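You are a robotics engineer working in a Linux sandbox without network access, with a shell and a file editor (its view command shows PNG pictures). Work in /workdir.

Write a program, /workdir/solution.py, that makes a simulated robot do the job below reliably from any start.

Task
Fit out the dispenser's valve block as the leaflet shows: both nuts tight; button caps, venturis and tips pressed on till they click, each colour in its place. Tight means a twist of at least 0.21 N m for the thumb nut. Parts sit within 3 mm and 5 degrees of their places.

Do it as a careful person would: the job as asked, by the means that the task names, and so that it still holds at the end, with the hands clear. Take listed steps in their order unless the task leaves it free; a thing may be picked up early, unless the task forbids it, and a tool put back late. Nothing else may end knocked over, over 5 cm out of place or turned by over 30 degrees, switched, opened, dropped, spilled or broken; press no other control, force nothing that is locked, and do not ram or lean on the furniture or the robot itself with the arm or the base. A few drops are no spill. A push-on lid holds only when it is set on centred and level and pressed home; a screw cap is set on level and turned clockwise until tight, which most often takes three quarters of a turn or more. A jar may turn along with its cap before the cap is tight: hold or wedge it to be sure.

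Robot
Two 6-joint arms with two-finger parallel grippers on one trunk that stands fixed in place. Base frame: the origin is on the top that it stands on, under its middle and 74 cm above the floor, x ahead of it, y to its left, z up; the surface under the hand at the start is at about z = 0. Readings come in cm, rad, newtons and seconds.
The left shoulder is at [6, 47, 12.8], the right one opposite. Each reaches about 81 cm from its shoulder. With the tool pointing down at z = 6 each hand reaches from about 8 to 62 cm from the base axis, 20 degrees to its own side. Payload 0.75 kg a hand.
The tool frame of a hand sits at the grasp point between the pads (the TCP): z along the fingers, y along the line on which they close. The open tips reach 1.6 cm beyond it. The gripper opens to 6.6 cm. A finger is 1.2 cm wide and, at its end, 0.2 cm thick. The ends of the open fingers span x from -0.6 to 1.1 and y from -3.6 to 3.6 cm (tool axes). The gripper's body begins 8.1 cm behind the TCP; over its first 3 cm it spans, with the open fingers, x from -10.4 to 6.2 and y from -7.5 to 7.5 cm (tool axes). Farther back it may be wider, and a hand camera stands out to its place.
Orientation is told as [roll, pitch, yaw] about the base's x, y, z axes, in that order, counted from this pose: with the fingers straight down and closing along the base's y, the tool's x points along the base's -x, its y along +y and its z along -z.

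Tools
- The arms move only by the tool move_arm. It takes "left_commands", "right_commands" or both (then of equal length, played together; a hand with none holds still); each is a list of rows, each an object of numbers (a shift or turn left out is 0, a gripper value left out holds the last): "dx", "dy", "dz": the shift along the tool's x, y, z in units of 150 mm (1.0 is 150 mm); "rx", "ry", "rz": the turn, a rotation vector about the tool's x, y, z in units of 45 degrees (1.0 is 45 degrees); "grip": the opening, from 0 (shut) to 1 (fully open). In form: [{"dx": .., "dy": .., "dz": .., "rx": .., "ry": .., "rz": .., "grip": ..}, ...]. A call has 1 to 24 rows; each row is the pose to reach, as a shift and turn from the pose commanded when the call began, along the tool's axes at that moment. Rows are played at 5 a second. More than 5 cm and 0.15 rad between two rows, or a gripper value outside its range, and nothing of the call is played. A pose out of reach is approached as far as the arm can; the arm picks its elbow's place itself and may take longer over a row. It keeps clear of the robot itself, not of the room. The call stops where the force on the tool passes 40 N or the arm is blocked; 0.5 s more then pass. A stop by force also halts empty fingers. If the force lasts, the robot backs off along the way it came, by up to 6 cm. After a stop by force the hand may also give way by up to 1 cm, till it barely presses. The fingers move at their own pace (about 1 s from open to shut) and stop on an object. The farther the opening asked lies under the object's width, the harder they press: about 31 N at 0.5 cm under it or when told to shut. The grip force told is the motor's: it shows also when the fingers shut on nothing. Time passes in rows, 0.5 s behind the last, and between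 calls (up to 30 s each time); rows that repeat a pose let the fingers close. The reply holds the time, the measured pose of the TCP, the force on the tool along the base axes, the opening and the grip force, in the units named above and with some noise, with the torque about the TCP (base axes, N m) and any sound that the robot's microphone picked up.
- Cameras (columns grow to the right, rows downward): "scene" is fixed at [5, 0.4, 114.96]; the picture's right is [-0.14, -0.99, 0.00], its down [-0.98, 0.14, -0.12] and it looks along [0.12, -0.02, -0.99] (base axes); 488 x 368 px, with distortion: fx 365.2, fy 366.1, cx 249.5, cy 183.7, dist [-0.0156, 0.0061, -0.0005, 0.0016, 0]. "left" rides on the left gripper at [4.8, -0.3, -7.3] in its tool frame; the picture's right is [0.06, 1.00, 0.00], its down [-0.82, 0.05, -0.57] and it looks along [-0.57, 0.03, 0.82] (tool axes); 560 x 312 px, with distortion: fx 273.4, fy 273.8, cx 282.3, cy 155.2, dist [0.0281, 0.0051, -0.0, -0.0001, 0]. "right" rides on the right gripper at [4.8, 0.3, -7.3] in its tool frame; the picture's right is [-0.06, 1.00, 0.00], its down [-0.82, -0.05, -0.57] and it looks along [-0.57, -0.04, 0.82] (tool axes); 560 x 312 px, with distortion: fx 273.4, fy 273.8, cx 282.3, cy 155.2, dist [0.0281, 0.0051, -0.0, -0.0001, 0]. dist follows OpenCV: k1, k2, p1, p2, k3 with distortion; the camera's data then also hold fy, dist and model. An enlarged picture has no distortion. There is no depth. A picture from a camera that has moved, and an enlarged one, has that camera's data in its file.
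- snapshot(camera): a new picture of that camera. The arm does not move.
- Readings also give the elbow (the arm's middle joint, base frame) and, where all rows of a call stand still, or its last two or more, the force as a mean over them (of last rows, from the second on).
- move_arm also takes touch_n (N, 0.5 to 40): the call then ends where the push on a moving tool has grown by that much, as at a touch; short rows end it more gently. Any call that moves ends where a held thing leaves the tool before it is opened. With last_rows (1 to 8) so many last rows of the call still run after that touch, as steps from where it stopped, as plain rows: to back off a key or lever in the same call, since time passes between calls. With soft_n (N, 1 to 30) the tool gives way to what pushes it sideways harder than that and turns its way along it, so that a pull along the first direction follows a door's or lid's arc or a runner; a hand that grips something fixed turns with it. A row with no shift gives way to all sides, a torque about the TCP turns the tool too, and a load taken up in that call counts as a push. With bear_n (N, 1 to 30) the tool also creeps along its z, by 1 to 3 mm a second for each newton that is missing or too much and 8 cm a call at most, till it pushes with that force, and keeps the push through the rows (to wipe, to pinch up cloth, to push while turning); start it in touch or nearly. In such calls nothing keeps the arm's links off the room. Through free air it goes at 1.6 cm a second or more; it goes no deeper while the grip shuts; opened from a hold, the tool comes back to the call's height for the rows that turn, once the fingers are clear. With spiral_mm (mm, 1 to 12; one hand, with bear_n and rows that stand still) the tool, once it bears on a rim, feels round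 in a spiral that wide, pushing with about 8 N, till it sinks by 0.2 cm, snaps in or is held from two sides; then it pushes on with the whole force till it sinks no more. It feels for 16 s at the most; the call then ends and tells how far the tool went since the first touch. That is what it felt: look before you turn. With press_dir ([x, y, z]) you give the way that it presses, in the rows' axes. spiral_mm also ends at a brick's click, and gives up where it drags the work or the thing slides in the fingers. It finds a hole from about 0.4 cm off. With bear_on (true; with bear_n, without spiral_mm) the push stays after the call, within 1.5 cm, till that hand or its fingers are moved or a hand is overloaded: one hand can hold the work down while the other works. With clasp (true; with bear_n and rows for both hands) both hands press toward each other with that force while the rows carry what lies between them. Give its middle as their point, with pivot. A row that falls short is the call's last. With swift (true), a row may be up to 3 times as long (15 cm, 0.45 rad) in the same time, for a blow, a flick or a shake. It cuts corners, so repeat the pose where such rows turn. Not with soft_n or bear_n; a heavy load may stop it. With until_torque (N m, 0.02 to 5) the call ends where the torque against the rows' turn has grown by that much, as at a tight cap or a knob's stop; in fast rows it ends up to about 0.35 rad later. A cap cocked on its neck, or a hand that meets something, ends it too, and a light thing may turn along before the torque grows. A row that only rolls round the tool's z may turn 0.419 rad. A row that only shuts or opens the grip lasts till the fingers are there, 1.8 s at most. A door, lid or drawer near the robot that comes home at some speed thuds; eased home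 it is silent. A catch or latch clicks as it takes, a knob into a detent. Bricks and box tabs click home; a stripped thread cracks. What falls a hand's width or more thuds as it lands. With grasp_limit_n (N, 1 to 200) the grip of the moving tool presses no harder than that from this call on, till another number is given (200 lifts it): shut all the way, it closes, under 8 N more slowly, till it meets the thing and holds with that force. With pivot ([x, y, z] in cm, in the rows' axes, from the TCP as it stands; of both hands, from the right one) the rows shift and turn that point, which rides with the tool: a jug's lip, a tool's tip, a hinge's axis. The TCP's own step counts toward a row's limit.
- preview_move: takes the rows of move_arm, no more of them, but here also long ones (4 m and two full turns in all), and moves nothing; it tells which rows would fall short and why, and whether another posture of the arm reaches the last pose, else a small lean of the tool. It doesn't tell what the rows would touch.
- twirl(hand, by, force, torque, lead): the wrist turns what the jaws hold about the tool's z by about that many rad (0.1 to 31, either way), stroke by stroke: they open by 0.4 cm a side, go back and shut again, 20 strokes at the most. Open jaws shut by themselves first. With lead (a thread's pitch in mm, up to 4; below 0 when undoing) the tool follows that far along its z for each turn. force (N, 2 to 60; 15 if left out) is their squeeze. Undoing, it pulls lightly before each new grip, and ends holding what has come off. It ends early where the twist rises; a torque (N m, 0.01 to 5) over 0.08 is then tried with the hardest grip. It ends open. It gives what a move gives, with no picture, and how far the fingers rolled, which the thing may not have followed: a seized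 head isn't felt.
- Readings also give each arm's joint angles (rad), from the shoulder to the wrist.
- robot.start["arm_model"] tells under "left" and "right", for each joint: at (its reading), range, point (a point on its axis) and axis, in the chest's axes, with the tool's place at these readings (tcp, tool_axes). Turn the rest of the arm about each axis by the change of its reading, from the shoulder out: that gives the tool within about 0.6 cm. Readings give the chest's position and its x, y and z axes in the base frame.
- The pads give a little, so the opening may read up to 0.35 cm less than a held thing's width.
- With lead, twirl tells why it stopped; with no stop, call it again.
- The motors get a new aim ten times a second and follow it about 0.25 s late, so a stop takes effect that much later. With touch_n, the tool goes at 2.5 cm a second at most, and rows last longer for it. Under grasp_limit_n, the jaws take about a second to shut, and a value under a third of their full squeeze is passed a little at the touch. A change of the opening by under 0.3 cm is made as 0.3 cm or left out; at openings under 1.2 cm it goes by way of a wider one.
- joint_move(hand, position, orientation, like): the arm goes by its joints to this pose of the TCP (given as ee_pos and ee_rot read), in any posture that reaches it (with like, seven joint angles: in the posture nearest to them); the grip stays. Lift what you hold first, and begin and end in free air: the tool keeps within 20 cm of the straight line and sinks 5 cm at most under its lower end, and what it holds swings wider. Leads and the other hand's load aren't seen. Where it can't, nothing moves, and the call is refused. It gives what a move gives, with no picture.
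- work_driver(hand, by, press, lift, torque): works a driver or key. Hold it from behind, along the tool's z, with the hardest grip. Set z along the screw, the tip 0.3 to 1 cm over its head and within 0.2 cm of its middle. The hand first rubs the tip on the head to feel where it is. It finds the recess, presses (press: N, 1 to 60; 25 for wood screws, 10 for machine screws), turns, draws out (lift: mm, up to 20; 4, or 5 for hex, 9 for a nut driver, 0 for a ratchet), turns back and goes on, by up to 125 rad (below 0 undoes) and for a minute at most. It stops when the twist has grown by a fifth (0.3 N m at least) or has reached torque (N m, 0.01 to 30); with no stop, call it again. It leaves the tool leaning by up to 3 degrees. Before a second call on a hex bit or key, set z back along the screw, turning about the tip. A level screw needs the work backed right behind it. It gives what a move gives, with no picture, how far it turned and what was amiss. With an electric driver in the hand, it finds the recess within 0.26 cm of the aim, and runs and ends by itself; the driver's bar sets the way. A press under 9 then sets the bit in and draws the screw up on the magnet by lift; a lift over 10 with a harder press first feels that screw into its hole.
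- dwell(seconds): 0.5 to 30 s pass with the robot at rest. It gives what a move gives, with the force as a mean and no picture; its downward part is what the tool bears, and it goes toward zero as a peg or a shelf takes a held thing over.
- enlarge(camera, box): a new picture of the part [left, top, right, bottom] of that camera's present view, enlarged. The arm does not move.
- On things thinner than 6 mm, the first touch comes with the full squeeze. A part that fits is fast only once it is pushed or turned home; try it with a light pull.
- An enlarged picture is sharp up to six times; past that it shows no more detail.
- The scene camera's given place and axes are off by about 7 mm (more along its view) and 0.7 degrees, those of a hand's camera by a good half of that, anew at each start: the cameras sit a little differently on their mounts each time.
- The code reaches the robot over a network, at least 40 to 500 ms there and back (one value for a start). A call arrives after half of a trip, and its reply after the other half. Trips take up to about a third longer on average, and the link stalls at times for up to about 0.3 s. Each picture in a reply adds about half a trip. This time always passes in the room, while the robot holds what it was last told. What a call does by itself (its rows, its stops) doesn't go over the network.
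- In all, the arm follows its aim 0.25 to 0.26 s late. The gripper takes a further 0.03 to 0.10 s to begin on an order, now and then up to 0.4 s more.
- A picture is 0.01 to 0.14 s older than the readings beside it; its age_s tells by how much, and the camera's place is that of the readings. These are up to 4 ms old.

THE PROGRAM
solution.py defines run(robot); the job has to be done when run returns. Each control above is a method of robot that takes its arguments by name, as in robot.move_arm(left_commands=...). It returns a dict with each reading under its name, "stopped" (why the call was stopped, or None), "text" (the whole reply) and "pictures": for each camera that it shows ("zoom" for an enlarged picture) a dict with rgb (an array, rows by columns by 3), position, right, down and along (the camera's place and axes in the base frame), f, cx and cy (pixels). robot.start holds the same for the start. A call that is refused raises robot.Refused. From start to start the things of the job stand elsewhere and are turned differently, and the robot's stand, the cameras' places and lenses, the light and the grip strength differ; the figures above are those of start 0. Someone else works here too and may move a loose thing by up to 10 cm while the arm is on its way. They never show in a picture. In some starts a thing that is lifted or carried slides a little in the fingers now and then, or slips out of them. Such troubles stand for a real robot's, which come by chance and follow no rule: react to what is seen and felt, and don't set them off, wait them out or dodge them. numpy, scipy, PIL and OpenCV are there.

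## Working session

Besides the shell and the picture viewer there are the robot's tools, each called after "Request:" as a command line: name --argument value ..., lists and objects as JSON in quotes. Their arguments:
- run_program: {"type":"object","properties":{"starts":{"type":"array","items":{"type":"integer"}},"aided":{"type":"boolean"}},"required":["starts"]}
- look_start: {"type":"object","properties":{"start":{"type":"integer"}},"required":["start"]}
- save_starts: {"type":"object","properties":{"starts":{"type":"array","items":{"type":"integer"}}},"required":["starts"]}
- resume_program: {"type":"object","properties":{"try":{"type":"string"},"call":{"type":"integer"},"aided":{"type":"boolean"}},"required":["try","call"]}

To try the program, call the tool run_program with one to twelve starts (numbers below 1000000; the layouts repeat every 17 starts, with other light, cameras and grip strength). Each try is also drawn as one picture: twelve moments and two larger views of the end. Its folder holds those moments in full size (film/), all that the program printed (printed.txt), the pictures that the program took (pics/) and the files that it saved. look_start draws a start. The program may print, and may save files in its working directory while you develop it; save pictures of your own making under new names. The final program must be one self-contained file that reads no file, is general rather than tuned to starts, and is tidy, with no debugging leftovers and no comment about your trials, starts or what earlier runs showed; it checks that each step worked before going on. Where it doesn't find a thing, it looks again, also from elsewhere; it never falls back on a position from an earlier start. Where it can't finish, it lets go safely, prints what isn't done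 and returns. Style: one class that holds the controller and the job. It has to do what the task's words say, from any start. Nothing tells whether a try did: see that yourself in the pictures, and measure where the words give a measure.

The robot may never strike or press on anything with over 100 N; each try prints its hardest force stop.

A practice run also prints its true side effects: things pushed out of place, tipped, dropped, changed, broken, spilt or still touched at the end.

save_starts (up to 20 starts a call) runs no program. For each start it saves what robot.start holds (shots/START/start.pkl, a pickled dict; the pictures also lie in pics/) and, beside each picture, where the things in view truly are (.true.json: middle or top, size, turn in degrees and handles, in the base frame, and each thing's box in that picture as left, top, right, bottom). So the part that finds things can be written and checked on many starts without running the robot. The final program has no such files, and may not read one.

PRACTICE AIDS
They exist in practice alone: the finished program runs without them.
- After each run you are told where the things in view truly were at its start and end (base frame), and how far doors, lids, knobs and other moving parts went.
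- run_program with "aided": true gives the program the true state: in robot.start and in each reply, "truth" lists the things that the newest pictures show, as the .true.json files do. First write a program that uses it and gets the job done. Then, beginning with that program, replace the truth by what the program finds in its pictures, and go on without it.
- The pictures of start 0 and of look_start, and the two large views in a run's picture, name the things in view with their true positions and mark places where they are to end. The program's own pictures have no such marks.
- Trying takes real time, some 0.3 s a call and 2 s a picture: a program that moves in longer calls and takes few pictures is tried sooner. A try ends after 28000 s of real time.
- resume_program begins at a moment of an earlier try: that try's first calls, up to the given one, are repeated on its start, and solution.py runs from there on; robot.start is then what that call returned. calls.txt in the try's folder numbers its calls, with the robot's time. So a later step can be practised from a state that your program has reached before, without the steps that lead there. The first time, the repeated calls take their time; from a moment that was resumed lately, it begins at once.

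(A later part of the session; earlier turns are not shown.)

View /workdir/runs/035_start29/film.png

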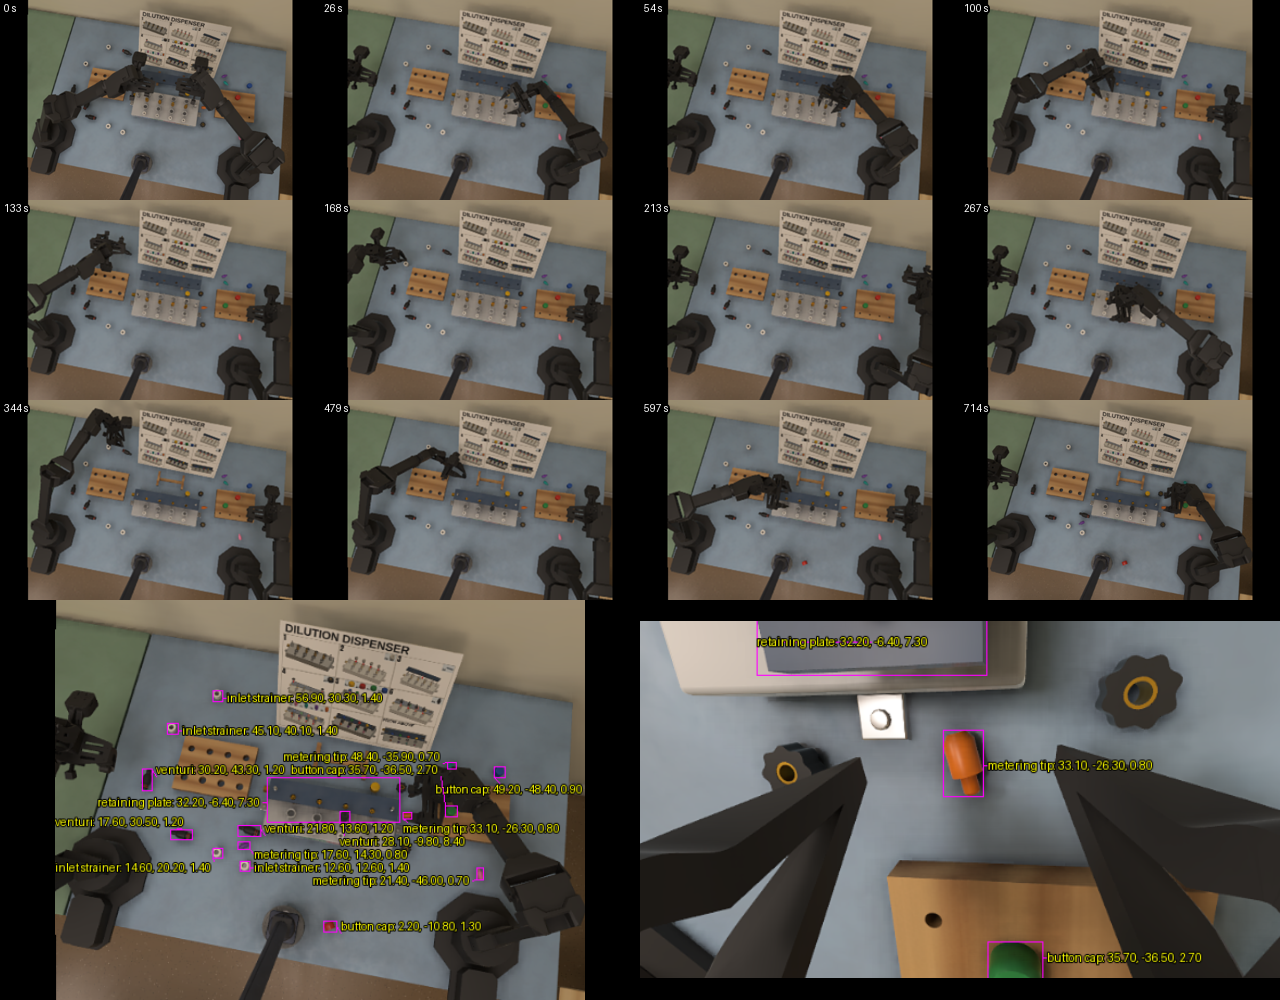

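```bash
cd /workdir && wc -l dev/parts/*.py && cat dev/parts/00_head.py dev/parts/10_geom.py
```

```text
    93 dev/parts/00_head.py
   408 dev/parts/10_geom.py
   293 dev/parts/20_motion.py
   283 dev/parts/30_see.py
   202 dev/parts/40_find.py
   242 dev/parts/45_close.py
   133 dev/parts/50_plan.py
   191 dev/parts/60_hands.py
    95 dev/parts/70_job.py
     3 dev/parts/90_tail.py
  1943 total
"""Fits out the dispenser's valve block: strainers, plate, nuts, caps, venturis, tips.

Lengths are in cm, angles in rad, poses are 4 x 4 matrices in the base frame.  A round
part's frame has its origin in the middle of the end that goes down and z along its axis.
"""
import itertools
from types import SimpleNamespace

import cv2
import numpy as np
from scipy.optimize import least_squares
from scipy.spatial.transform import Rotation

# The arms.
SIDE = {'left': 1.0, 'right': -1.0}
OTHER = {'left': 'right', 'right': 'left'}
SHOULDER = {hand: np.array([6.0, 47.0 * side, 12.8]) for hand, side in SIDE.items()}
UPPER_ARM, ELBOW_SET, FOREARM, HAND = np.hypot(6, 30), np.arctan2(6, 30), 30.0, 19.97
JOINT_LOW = np.array([-1.08, -0.9, 0.42, -2.9, 0.4, -2.95])
JOINT_HIGH = np.array([1.29, 1.17, 2.75, 2.9, 2.12, 2.95])
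FINGERS_DOWN = np.diag([-1.0, 1.0, -1.0])
OPEN = 6.6
PAD_X = 0.33
SAG = np.array([0, 2.6, 2.06, 12, 7.5, 0]) * 1e-3
GIVE = np.array([4, 3.0, 3.0, 12, 7.5, 15]) * 1e-3
FRICTION = np.array([2.5, 0, 5, 2, 2.5, 3.5]) * 1e-3
LOAD_FRICTION = np.array([0, 1.9, 0, 0, 0, 0]) * 1e-3
PICTURE = (560, 312)

# The valve block: origin on its top under the middle of the stems, x to the rear.
COLUMNS = (9.9, 3.3, -3.3, -9.9)
BLOCK_HEIGHT = 4.0
BLOCK_BODY = ((-8.57, -16.42, -BLOCK_HEIGHT), (4.89, 16.42, 0.0))
SOCKETS = {'tip': (-6.93, 0.78, 0.42, 1.11), 'venturi': (-3.63, 1.225, 0.83, 1.6),
           'strainer': (2.685, 1.28, 0.93, 1.58)}
STEM = [(0.835, 0), (0.835, 1.63), (0.56, 1.63), (0.56, 3.92), (0.4, 3.92), (0.4, 4.55), (0.28, 4.75)]
STUDS = ((1.3, 14.62), (1.3, -14.62))
STUD = [(0.9, 0), (0.9, 2.88), (0.32, 2.88), (0.32, 5.08)]
BLOCK_LUGS = (((-3.2, -19, -BLOCK_HEIGHT), (-0.5, 19, -2.4)), ((1.1, 0, -3.0), (3.1, 18.6, -0.8)))
# The plate (origin in the middle of its underside), the rests under it, and the boards.
PLATE_BODY = ((-2.7, -16.2, 0), (2.7, 16.2, 0.8))
PLATE_HOLES = [(-1.3, y, 0.7) for y in COLUMNS] + [(0, y, 0.405) for _, y in STUDS]
REST_HEIGHT = 1.4
RESTS = [((-4.1, y - 0.7, -REST_HEIGHT), (4.1, y + 0.7, 0)) for y in (-6.45, 6.45)]
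BOARD_BODY = ((-7.5, -10, 0), (7.5, 10, 1.8))
# The leaflet (origin in the middle of its lower edge), the leaning box that holds its easel,
# and a wider one that the arm keeps out of.
LEAFLET_WIDTH, LEAFLET_LEAN = 21, 0.53
EASEL, EASEL_BERTH = ((-0.2, -21.4, 0), (16.5, 21.4, 34)), ((-1.5, -22.8, 8), (16.5, 22.8, 36))
# How far the bench runs behind the block and to its sides.
BENCH = (42, 61.5)

# The round parts: outline (radius, z), further circles (radius, z), and the colours they show.
PROFILES = {
    'strainer': [(0.76, 0), (0.9, 0.18), (0.9, 1.5), (1.15, 1.5), (1.15, 2.7)],
    'nut': [(1.0, 0), (1.0, 0.3), (1.35, 0.3), (1.35, 1.5)],
    'cap': [(1.3, 0), (1.3, 1.52), (1.15, 1.75)],
    'venturi': [(0.645, 0), (0.79, 0.15), (0.79, 1.5), (1.135, 1.5), (1.135, 3.5), (0.735, 4.2), (0.585, 4.2),
                (0.585, 4.8), (0.705, 4.8), (0.537, 5.6)],
    'tip': [(0.28, 0), (0.4, 0.14), (0.4, 1.0), (0.75, 1.0), (0.75, 2.6), (0.44, 3.0)]}
CIRCLES = {'strainer': [(0.635, 2.7)], 'cap': [(0.41, 0)],
           'venturi': [(0.8, z) for z in (0.43, 0.61, 0.88, 1.06)] + [(0.372, 5.6)], 'tip': []}
# Where a part is held: the z on its axis, and the tool's z at which that point lies.
HOLDS = {'strainer': (2.15, 1.15), 'nut': (0.8, 1.05), 'cap': (0.88, 1.0), 'venturi': (2.5, 0.95),
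         'tip': (1.8, 1.25), 'plate': (0.25, 0.9)}
# How far above its seat a part first meets it.
ENTRY = {'strainer': 1.5, 'plate': 2.2, 'nut': 1.4, 'cap': 0.85, 'venturi': 1.5, 'tip': 1.0}
# How much wider than a part the fingers open (freely, in a tight place), how far from it they pause,
# and the cost of putting it down on its way.
SLACKS, HOVER, DETOUR = (1.3, 0.7), 2.5, 1.5
# Ways to take a part: the extra cost, the fingers' slack, whether they reach less deep, how far askew.
TAKES = ((0, SLACKS[0], False, 0), (0.5, SLACKS[1], False, 0), (1.5, SLACKS[0], True, 0), (2, SLACKS[1], True, 0),
         (3.5, SLACKS[0] + 0.3, False, 0.45), (3.5, SLACKS[0] + 0.3, False, -0.45))
# Circles of another colour, how likely each kind is to stand, to lie and to stand on its head,
# and its tilt when it lies.
MARKS = {'nut': [(0.5, 0), (0.5, 1.5)], 'venturi': [(0.82, 0.55), (0.82, 0.95)]}
STANCES = {'strainer': (1, 0.85, 0.85), 'nut': (1, 0.85, 0.98), 'cap': (1, 0.94, 0.98),
           'venturi': (0.85, 1, 0), 'tip': (0.7, 1, 0.8)}
LYING = dict.fromkeys(STANCES, np.pi / 2) | {'strainer': 1.43}
# The leaflet's steps in their order, and what goes where, from left to right.
COLOURS = {'strainer': ['pale'] * 4, 'plate': ['slate'], 'nut': ['black'] * 2,
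           'cap': ['blue', 'green', 'red', 'yellow'], 'venturi': ['black'] * 4,
           'tip': ['orange', 'purple', 'teal', 'pink']}
SNAPPING = ('cap', 'venturi', 'tip')
# The nuts: how far above its seat the thread takes, its pitch, the angle from lobe to lobe,
# and the twists (N m) at which a nut counts as snug and to which it is then tightened.
THREAD, PITCH, LOBE, SNUG, TIGHT = 0.75, 0.127, np.pi / 4, 0.12, 0.36
# Hue (degrees), its spread, and the range of saturation, once the block looks grey.
HUES = {'blue': (221, 16, 0.48, 1), 'green': (135, 24, 0.33, 1), 'red': (5, 11, 0.55, 1),
        'yellow': (46, 11, 0.68, 1), 'orange': (24, 10, 0.7, 1), 'purple': (276, 28, 0.33, 1),
        'teal': (178, 15, 0.42, 1), 'pink': (336, 20, 0.2, 0.65)}


def pose(place=(0, 0, 0), turn=(0, 0, 0)):
    """Poses from places and rotation vectors (either may be a stack)."""
    place, turn = np.broadcast_arrays(np.asarray(place, float), np.asarray(turn, float))
    out = np.zeros(place.shape[:-1] + (4, 4))
    turns = Rotation.from_rotvec(np.array(turn).reshape(-1, 3)).as_matrix()
    out[..., :3, :3] = turns.reshape(place.shape + (3,))
    out[..., :3, 3] = place
    out[..., 3, 3] = 1
    return out


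def spin(axis, angle):
    """Poses that turn about the x (0), y (1) or z (2) axis."""
    angle = np.asarray(angle, float)
    out = np.zeros(angle.shape + (4, 4)) + np.eye(4)
    i, j = (axis + 1) % 3, (axis + 2) % 3
    out[..., i, i] = out[..., j, j] = np.cos(angle)
    out[..., j, i] = np.sin(angle)
    out[..., i, j] = -np.sin(angle)
    return out


def inverse(frame):
    return np.linalg.inv(frame)


def twist(frame):
    """A pose as six numbers: its place and its rotation vector."""
    turn = Rotation.from_matrix(frame[..., :3, :3]).as_rotvec()
    return np.concatenate([frame[..., :3, 3], turn], -1)


def apply(frame, points):
    return np.asarray(points) @ np.swapaxes(frame[..., :3, :3], -1, -2) + frame[..., None, :3, 3]


def lifted(frame, height):
    return pose((0, 0, height)) @ frame


def between(start, end, count):
    """Poses along the straight way from one pose to another."""
    steps = np.linspace(0, twist(inverse(start) @ end), count)
    return start @ pose(steps[:, :3], steps[:, 3:])


def norm(vectors):
    return np.linalg.norm(vectors, axis=-1)


def links(hand, joints):
    """The frames of the six joints and of the tool."""
    q, mirror = np.moveaxis(np.asarray(joints), -1, 0), -SIDE[hand]
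    steps = (pose(SHOULDER[hand]) @ spin(2, mirror * q[0]), spin(1, q[1] + ELBOW_SET),
             pose((0, 0, UPPER_ARM)) @ spin(1, q[2] - ELBOW_SET),
             pose((0, 0, FOREARM)) @ spin(2, mirror * q[3]), spin(1, q[4]),
             spin(2, mirror * q[5]), pose((0, 0, HAND)))
    return list(itertools.accumulate(steps, np.matmul))


def forward(hand, joints):
    return links(hand, joints)[-1]


def backward(hand, tool):
    """Joint angles for tool poses, elbow up and wrist bent down; a far pose stretches the arm."""
    mirror = -SIDE[hand]
    wrist = tool[..., :3, 3] - HAND * tool[..., :3, 2] - SHOULDER[hand]
    waist = np.arctan2(wrist[..., 1], wrist[..., 0])
    cosine = (norm(wrist) ** 2 - UPPER_ARM ** 2 - FOREARM ** 2) / (2 * UPPER_ARM * FOREARM)
    bend = np.arccos(np.clip(cosine, -1, 1))
    lean = (np.arctan2(norm(wrist[..., :2]), wrist[..., 2])
            - np.arctan2(FOREARM * np.sin(bend), UPPER_ARM + FOREARM * np.cos(bend)))
    rest = spin(1, -lean - bend) @ spin(2, -waist) @ tool
    return np.stack([mirror * waist, lean - ELBOW_SET, bend + ELBOW_SET,
                     mirror * np.arctan2(rest[..., 1, 2], rest[..., 0, 2]),
                     np.arccos(np.clip(rest[..., 2, 2], -1, 1)),
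                     mirror * np.arctan2(rest[..., 2, 1], -rest[..., 2, 0])], -1)


def torques(hand, joints, point, force, reach=6):
    """Joint torques (N m) of a force (N) at a point that the first `reach` joints carry."""
    frames, out = links(hand, joints), np.zeros(np.shape(joints))
    for k in range(reach):
        axis = frames[k][..., :3, 1] if k in (1, 2, 4) else -SIDE[hand] * frames[k][..., :3, 2]
        out[..., k] = (axis * np.cross(point - frames[k][..., :3, 3], force)).sum(-1) / 100
    return out


def weight(hand, joints):
    """Joint torques of the arm's own weight."""
    frames = links(hand, joints)
    masses = ((1, (0, 0, 15), 7.8), (2, (0, 0, 15), 6.9), (5, (-1, 0, 9), 8.8))
    return sum(torques(hand, joints, (frames[k] @ pose(at))[..., :3, 3], (0, 0, -load), k + 1)
               for k, at, load in masses)


def solid(frame, half, rounding=0.0):
    """An obstacle: a box about a frame, its upright edges rounded (fully: a cylinder)."""
    return SimpleNamespace(frame=frame, half=np.array(half, float), rounding=rounding,
                           extent=np.abs(frame[:3, :3]) @ half)


def crate(frame, corners):
    low, high = np.array(corners, float)
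    return solid(frame @ pose((low + high) / 2), (high - low) / 2)


def drums(frame, profile):
    """Cylinders that enclose a turned profile."""
    walls = []
    for (r0, z0), (r1, z1) in zip(profile, profile[1:]):
        if walls and z1 > z0 and abs(walls[-1][0] - max(r0, r1)) < 0.17:
            walls[-1] = max(walls[-1][0], r0, r1), walls[-1][1], z1
        elif z1 > z0:
            walls.append((max(r0, r1), z0, z1))
    return [solid(frame @ pose((0, 0, (z0 + z1) / 2)), (r, r, (z1 - z0) / 2), r) for r, z0, z1 in walls]


def gaps(points, solids, most=3.0):
    """The distance from each point to the nearest of the solids, up to `most`."""
    flat = np.ascontiguousarray(np.reshape(points, (-1, 3)).T)
    out, low, high = np.full(flat.shape[1], most), flat.min(1, initial=np.inf), flat.max(1, initial=-np.inf)
    for body in solids:
        centre, extent = body.frame[:3, 3], body.extent + most
        if (centre + extent < low).any() or (centre - extent > high).any():
            continue
        near = np.flatnonzero(flat[2] < centre[2] + extent[2])
        for k in (1, 0):
            near = near[np.abs(flat[k, near] - centre[k]) < extent[k]]
        x, y, top = np.abs(body.frame[:3, :3].T @ (flat[:, near] - centre[:, None])) - body.half[:, None]
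        x, y = x + body.rounding, y + body.rounding
        side = np.hypot(np.maximum(x, 0), np.maximum(y, 0)) + np.minimum(np.maximum(x, y), 0) - body.rounding
        gap = np.hypot(np.maximum(side, 0), np.maximum(top, 0)) + np.minimum(np.maximum(side, top), 0)
        out[near] = np.minimum(out[near], gap)
    return out.reshape(np.shape(points)[:-1])


def finger(width, side, depths):
    """Points round a finger's cross sections at these tool z."""
    stations, points = (-4.8, -4.0, 1.63), []
    for z in depths:
        back, front, inner, outer = (np.interp(z, stations, row) for row in (
            (-2.6, -1.7, -0.14), (2.6, 2.0, 0.83), (0.4, 0.38, 0.0), (2.6, 2.35, 0.15)))
        across = np.linspace(back, front, 3 + int((front - back) / 1.6))
        points += [(x, side * (width / 2 + y), z) for x in across for y in (inner, outer)]
        points += [(x, side * (width / 2 + (inner + outer) / 2), z) for x in (back, front) if outer > 1]
    return np.array(points)


def hand_points(width):
    """Points on the hand in the tool frame, and the extra room that each of them needs."""
    depths = np.linspace(1.63, -4.8, 10)
    body = [(x, y, -6.2) for x in (-2.2, 0, 2.2) for y in np.linspace(-7.5, 7.5, 11)]
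    rim = ((3.8, -6.4), (5.3, -6.7), (6.2, -7.7), (6.2, -10), (-4, -8.1), (-5.2, -8.1), (-6.4, -8.1),
           (-7.7, -8.3), (-9, -9.6), (-10.4, -11), (-9, -14), (4, -14), (-4, -19), (4, -19), (0, -24))
    body += [(x, y, z) for x, z in rim for y in (-2.3, 0, 2.3)]
    points = np.vstack([finger(width, 1, depths), finger(width, -1, depths), body])
    return points, np.interp(points[:, 2], (-7, -2, 1.63), (0.5, 0.1, 0))


def shape(lathes=(), boxes=(), rings=(), lines=(), cores=()):
    """Something to be seen: turned profiles (x, y, [(radius, z), ...]), boxes (low, high), further
    circles (x, y, radius, z), further lines (start, end), and walls that hide but don't show."""
    rings, shoulders, walls, lines = list(rings), [], [], list(lines)
    for x, y, profile in lathes:
        run = np.diff([(0, profile[0][1]), *profile, (0, profile[-1][1])], axis=0)
        slopes = np.arctan2(run[:, 1], run[:, 0])
        for step, before, after in zip(profile, slopes, slopes[1:]):
            rings += [(x, y, *step)] * bool(abs(after - before) > 0.83)
            shoulders += [(x, y, *step, before, after)] * bool(0 < after - before <= 0.83)
        walls += [(x, y, *a, *b) for a, b in zip(profile, profile[1:]) if b[1] > a[1]]
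    for low, high in boxes:
        corners = list(itertools.product(*zip(low, high)))
        lines += [(a, b) for a, b in itertools.combinations(corners, 2)
                  if np.count_nonzero(np.subtract(a, b)) == 1]
    return SimpleNamespace(rings=rings + shoulders, sides=walls, walls=np.reshape([*walls, *cores], (-1, 6)),
                           lines=np.array(lines, float), boxes=np.array(boxes, float))


def circle(radius, z, count=16):
    angle = np.arange(count) * 2 * np.pi / count
    return np.c_[radius * np.cos(angle), radius * np.sin(angle), np.full(count, z)]


def grid(x, y, step):
    """Level points a step apart, up to so far from the origin along x and y."""
    rows = [step * np.arange(-round(most / step), round(most / step) + 1) for most in (x, y, 0)]
    return np.stack(np.meshgrid(*rows), -1).reshape(-1, 3)


def nut_shape():
    """The thumb nut: a knob with eight lobes on a round collar, and a brass bush through both."""
    _, (collar, step), _, (_, top) = PROFILES['nut']
    radii = 1.305 - 0.115 * np.cos(np.arange(48) * np.pi / 3)
    rims = [circle(radii, z, 48) for z in (step, top)]
    form = shape(rings=[(0, 0, collar, 0)] + [(0, 0, r, z) for r in (0.43, 0.59) for z in (0, top)] * 2,
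                 lines=[line for rim in rims for line in zip(rim, np.roll(rim, 1, 0))],
                 cores=[(0, 0, collar, 0, collar, step), (0, 0, radii.min(), step, radii.min(), top)])
    form.sides = shape([(0, 0, PROFILES['nut'])]).sides
    return form


def outline(form, eye, step):
    """Points and directions of the edges and outlines of a shape, as seen from the eye."""
    lines = list(form.lines)
    for x, y, r0, z0, r1, z1 in form.sides:
        view = eye - (x, y, z0)
        cosine = (r0 + (r1 - r0) / (z1 - z0) * view[2]) / max(norm(view[:2]), 1e-6)
        for sign in (1, -1) if abs(cosine) < 0.97 else ():
            angle = np.arctan2(view[1], view[0]) + sign * np.arccos(cosine)
            lines.append(np.array([(x + r * np.cos(angle), y + r * np.sin(angle), z)
                                   for r, z in ((r0, z0), (r1, z1))]))
    points, ways = [], []
    for a, b in lines:
        count = int(np.clip(norm(b - a) / step, 1, 50))
        points.append(a + (np.arange(count)[:, None] + 0.5) / count * (b - a))
        ways.append(np.tile((b - a) / norm(b - a), (count, 1)))
    for x, y, r, z, *slopes in form.rings:
        angle = np.linspace(0, 2 * np.pi, max(int(2 * np.pi * r / step), 8), endpoint=False)
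        if slopes:  # a rounded shoulder shows only where one of its sides is turned away
            outward = (eye[0] - x) * np.cos(angle) + (eye[1] - y) * np.sin(angle) - r
            angle = angle[np.prod([outward * np.sin(a) - (eye[2] - z) * np.cos(a) for a in slopes], 0) < 0]
        points.append(np.stack([x + r * np.cos(angle), y + r * np.sin(angle), z + 0 * angle], 1))
        ways.append(np.stack([-np.sin(angle), np.cos(angle), 0 * angle], 1))
    return np.vstack(points), np.vstack(ways)


def hidden(form, points, eye, slack=0.03):
    """Which points the shape hides from the eye (all in the shape's frame)."""
    ray = eye - points
    ray[np.abs(ray) < 1e-9] = 1e-9
    x, y, r0, z0, r1, z1 = form.walls.T[:, :, None]
    ends = (z0 + slack / 3 - points[:, 2]) / ray[:, 2], (z1 - slack / 3 - points[:, 2]) / ray[:, 2]
    near, far = np.maximum(np.minimum(*ends), 0), np.minimum(np.maximum(*ends), 1)
    slope = (r1 - r0) / (z1 - z0)
    radius, growth = r0 - slack + slope * (points[:, 2] - z0), slope * ray[:, 2]
    dx, dy = points[:, 0] - x, points[:, 1] - y
    a = ray[:, 0] ** 2 + ray[:, 1] ** 2 - growth ** 2
    b = dx * ray[:, 0] + dy * ray[:, 1] - radius * growth
    c = dx ** 2 + dy ** 2 - radius ** 2
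    nearest = np.clip(-b / np.where(np.abs(a) < 1e-9, 1e-9, a), near, far)
    depth = np.minimum.reduce([(a * t + 2 * b) * t + c for t in (near, far, nearest)])
    out = ((near < far) & (depth < 0)).any(0)
    for low, high in form.boxes:
        ends = (low + slack - points) / ray, (high - slack - points) / ray
        out |= np.maximum(np.minimum(*ends).max(1), 0) < np.minimum(np.maximum(*ends).min(1), 1)
    return out


def project(shot, points):
    """Pixels of points of the base frame."""
    local = apply(inverse(shot.camera), points)
    return local[:, :2] / np.maximum(local[:, 2:], 0.5) * shot.f + shot.centre


def cell_of(pixels):
    """Columns and rows of the picture for these pixels."""
    return np.clip(np.round(pixels), 0, np.subtract(PICTURE, 1)).astype(int).T


def on_level(shot, pixels, height):
    """Where the rays through these pixels meet a level plane."""
    flat = (np.asarray(pixels, float) - shot.centre) / shot.f
    rays = np.concatenate([flat, np.ones_like(flat[..., :1])], -1) @ shot.camera[:3, :3].T
    eye = shot.camera[:3, 3]
    return eye + rays * (height - eye[2]) / np.minimum(rays[..., 2:], -0.05)


def hulls(shot, form, frame):
    """The outlines in the picture of each wall of a turned shape."""
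    angle = np.linspace(0, 2 * np.pi, 20, endpoint=False)
    x, y, r0, z0, r1, z1 = form.walls.T[:, :, None]
    rims = np.concatenate([np.stack([x + r * np.cos(angle), y + r * np.sin(angle), z + 0 * angle], -1)
                           for r, z in ((r0, z0), (r1, z1))], 1)
    return project(shot, apply(frame, rims.reshape(-1, 3))).reshape(len(rims), -1, 2)


def fill(mask, groups, value=1):
    """Paint the convex hull of each group of pixels."""
    for pixels in groups:
        if len(pixels) > 2:
            corners = cv2.convexHull(np.clip(pixels * 16, -1e6, 1e6).round().astype(np.int32))
            cv2.fillConvexPoly(mask, corners, value, shift=4)
    return mask


def grain(tone):
    """For each pixel, the doubled angle of the edge's normal, as a vector of up to unit length."""
    gx, gy = (cv2.Sobel(np.log(tone + 20), cv2.CV_32F, *order) / 4 for order in ((1, 0), (0, 1)))
    xx, xy, yy = (cv2.transform(a * b, np.ones((1, 3))) for a, b in ((gx, gx), (gx, gy), (gy, gy)))
    return np.dstack([xx - yy, 2 * xy]) / (xx + yy + 0.08 ** 2)[..., None]


def disc(radius):
    return cv2.getStructuringElement(cv2.MORPH_ELLIPSE, (2 * max(int(radius), 1) + 1,) * 2)


def middle(kind, frame):
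    return frame[..., :3, 3] + frame[..., :3, 2] * LENGTH[kind] / 2


def resting(kind, place, tilt, heading=0.0):
    """A part that stands (tilt 0), lies (a right angle) or stands on its head at a place on a surface."""
    height = RADIUS[kind] if abs(np.cos(tilt)) < 0.5 else LENGTH[kind] / 2
    return lifted(pose(place), height) @ spin(2, heading) @ spin(1, tilt) @ pose((0, 0, -LENGTH[kind] / 2))


def stances(kind):
    """The tilts and headings in which a part may rest."""
    return [(tilt, heading * np.pi / 12) for tilt, odds in zip((0, LYING[kind], np.pi), STANCES[kind])
            for heading in range(24 if tilt == LYING[kind] else odds > 0)]


def flipped(kind, frame, eye):
    """A part the other way round, resting where its bulk looks the same from the eye."""
    if kind == 'plate':
        return frame @ spin(2, np.pi)
    about = pose(apply(frame, [(0, 0, HOLDS[kind][0])])[0])
    other = about @ spin(2 * lies(frame), np.pi) @ inverse(about) @ frame
    ray = middle(kind, other) - eye
    return pose(ray * (middle(kind, frame) - middle(kind, other))[2] / ray[2]) @ other


def turned(kind, frame, angle):
    """A part turned about the upright through its middle."""
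    about = pose(middle(kind, frame))
    return about @ spin(2, angle) @ inverse(about) @ frame


def likelihood(kind, frame):
    """How likely a part is to rest in this stance."""
    return STANCES[kind][1 - round(frame[2, 2])] if kind in STANCES else 1


def surface(body):
    """Points all over an obstacle."""
    angle = np.arange(12) * np.pi / 6 + np.pi / 12
    way = np.c_[np.cos(angle), np.sin(angle)]
    rim = np.sign(way) * (body.half[:2] - body.rounding) + way * body.rounding
    rim = np.linspace(rim, np.roll(rim, 1, 0), 12).reshape(-1, 2)
    return apply(body.frame, np.vstack([np.c_[rim, np.full(len(rim), z)]
                                        for z in np.linspace(-1, 1, 9) * body.half[2]]))


PARK = {hand: pose((27, 46 * side, 22), (0, np.pi, 0)) for hand, side in SIDE.items()}
BLOCK_POSTS = ([(x, y, [(r, 0), (r, top)]) for x, r, _, top in SOCKETS.values() for y in COLUMNS]
               + [(0, y, STEM) for y in COLUMNS] + [(x, y, STUD) for x, y in STUDS])
BLOCK = shape(BLOCK_POSTS, [BLOCK_BODY],
              [(x, y, bore, top) for x, _, bore, top in SOCKETS.values() for y in COLUMNS])
PLATE = shape(boxes=[PLATE_BODY], rings=[(*hole, PLATE_BODY[1][2]) for hole in PLATE_HOLES])
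BOARD = shape(boxes=[BOARD_BODY])
LEAFLET = shape(lines=[((0, -LEAFLET_WIDTH, 0), (0, LEAFLET_WIDTH, 0))]
                + [((0, y, 0), (8 * np.tan(LEAFLET_LEAN), y, 8)) for y in (-LEAFLET_WIDTH, LEAFLET_WIDTH)])
ROBOT = [solid(pose(), (5.5, 5.5, 60), 5.5)] + [
    solid(pose((*place[:2], 0)), (r, r, top), r) for place in SHOULDER.values() for r, top in ((11.7, 1.2), (7, 12))]
FORMS = {kind: shape([(0, 0, PROFILES[kind])], rings=[(0, 0, *ring) for ring in rings])
         for kind, rings in CIRCLES.items()} | {'plate': PLATE, 'nut': nut_shape()}
FACES = FORMS | {'strainer': shape([(0, 0, PROFILES['strainer'][3:])]), 'nut': shape([(0, 0, PROFILES['nut'])])}
RADIUS = {kind: max(r for r, _ in profile) for kind, profile in PROFILES.items()} | {'plate': PLATE_BODY[1][0]}
LENGTH = {kind: profile[-1][1] for kind, profile in PROFILES.items()} | {'plate': PLATE_BODY[1][2]}


def grips(kind):
    """Tool poses in a part's frame, and the part's width between the fingers for each."""
    height, depth = HOLDS[kind]
    angles = np.radians(np.arange(-180, 180, 7.5))
    pads = pose((-PAD_X * (0.6 if kind == 'nut' else 1), 0, -depth))
    across = pose(np.outer(height + 0.15 * np.cos(angles), (0, 0, 1))) @ spin(1, np.pi + angles) @ pads
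    if kind == 'plate':
        holds = np.concatenate([spin(2, turn) @ across for turn in (np.pi / 2, -np.pi / 2)])
        return holds, np.full(len(holds), 2 * RADIUS[kind])
    along = pose((0, 0, LENGTH[kind] / 2)) @ spin(0, np.array([1, -1]) * np.pi / 2) @ pads
    return np.concatenate([across, along]), np.r_[np.full(len(across), 2 * RADIUS[kind]), [LENGTH[kind]] * 2]


def new_part(kind, colour, frame=None, merit=0.0):
    """A part as far as it is known.  Its state is loose, held, seated or gone."""
    return SimpleNamespace(kind=kind, colour=colour, frame=frame, merit=merit, state='loose', examined=False,
                           doubts=0, setbacks=0, trail=[])


def centre_of(part):
    return middle(part.kind, part.frame)


def lies(frame):
    return abs(frame[2, 2]) < 0.7


def on_block(part):
    return centre_of(part)[2] > BLOCK_HEIGHT + 0.3


def bodies(parts):
    """These parts as obstacles."""
    return [body for part in parts for body in (
        [crate(part.frame, PLATE_BODY)] if part.kind == 'plate' else drums(part.frame, PROFILES[part.kind]))]


def skin(kind):
    """Points on a part, in its own frame."""
    if kind == 'plate':
        (x0, y0, z0), (x1, y1, _) = PLATE_BODY
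        return np.array([(x, y, z0) for x in np.linspace(x0, x1, 4) for y in np.linspace(y0, y1, 25)])
    return np.vstack([circle(r, z, 8) for r, z in PROFILES[kind]])
```

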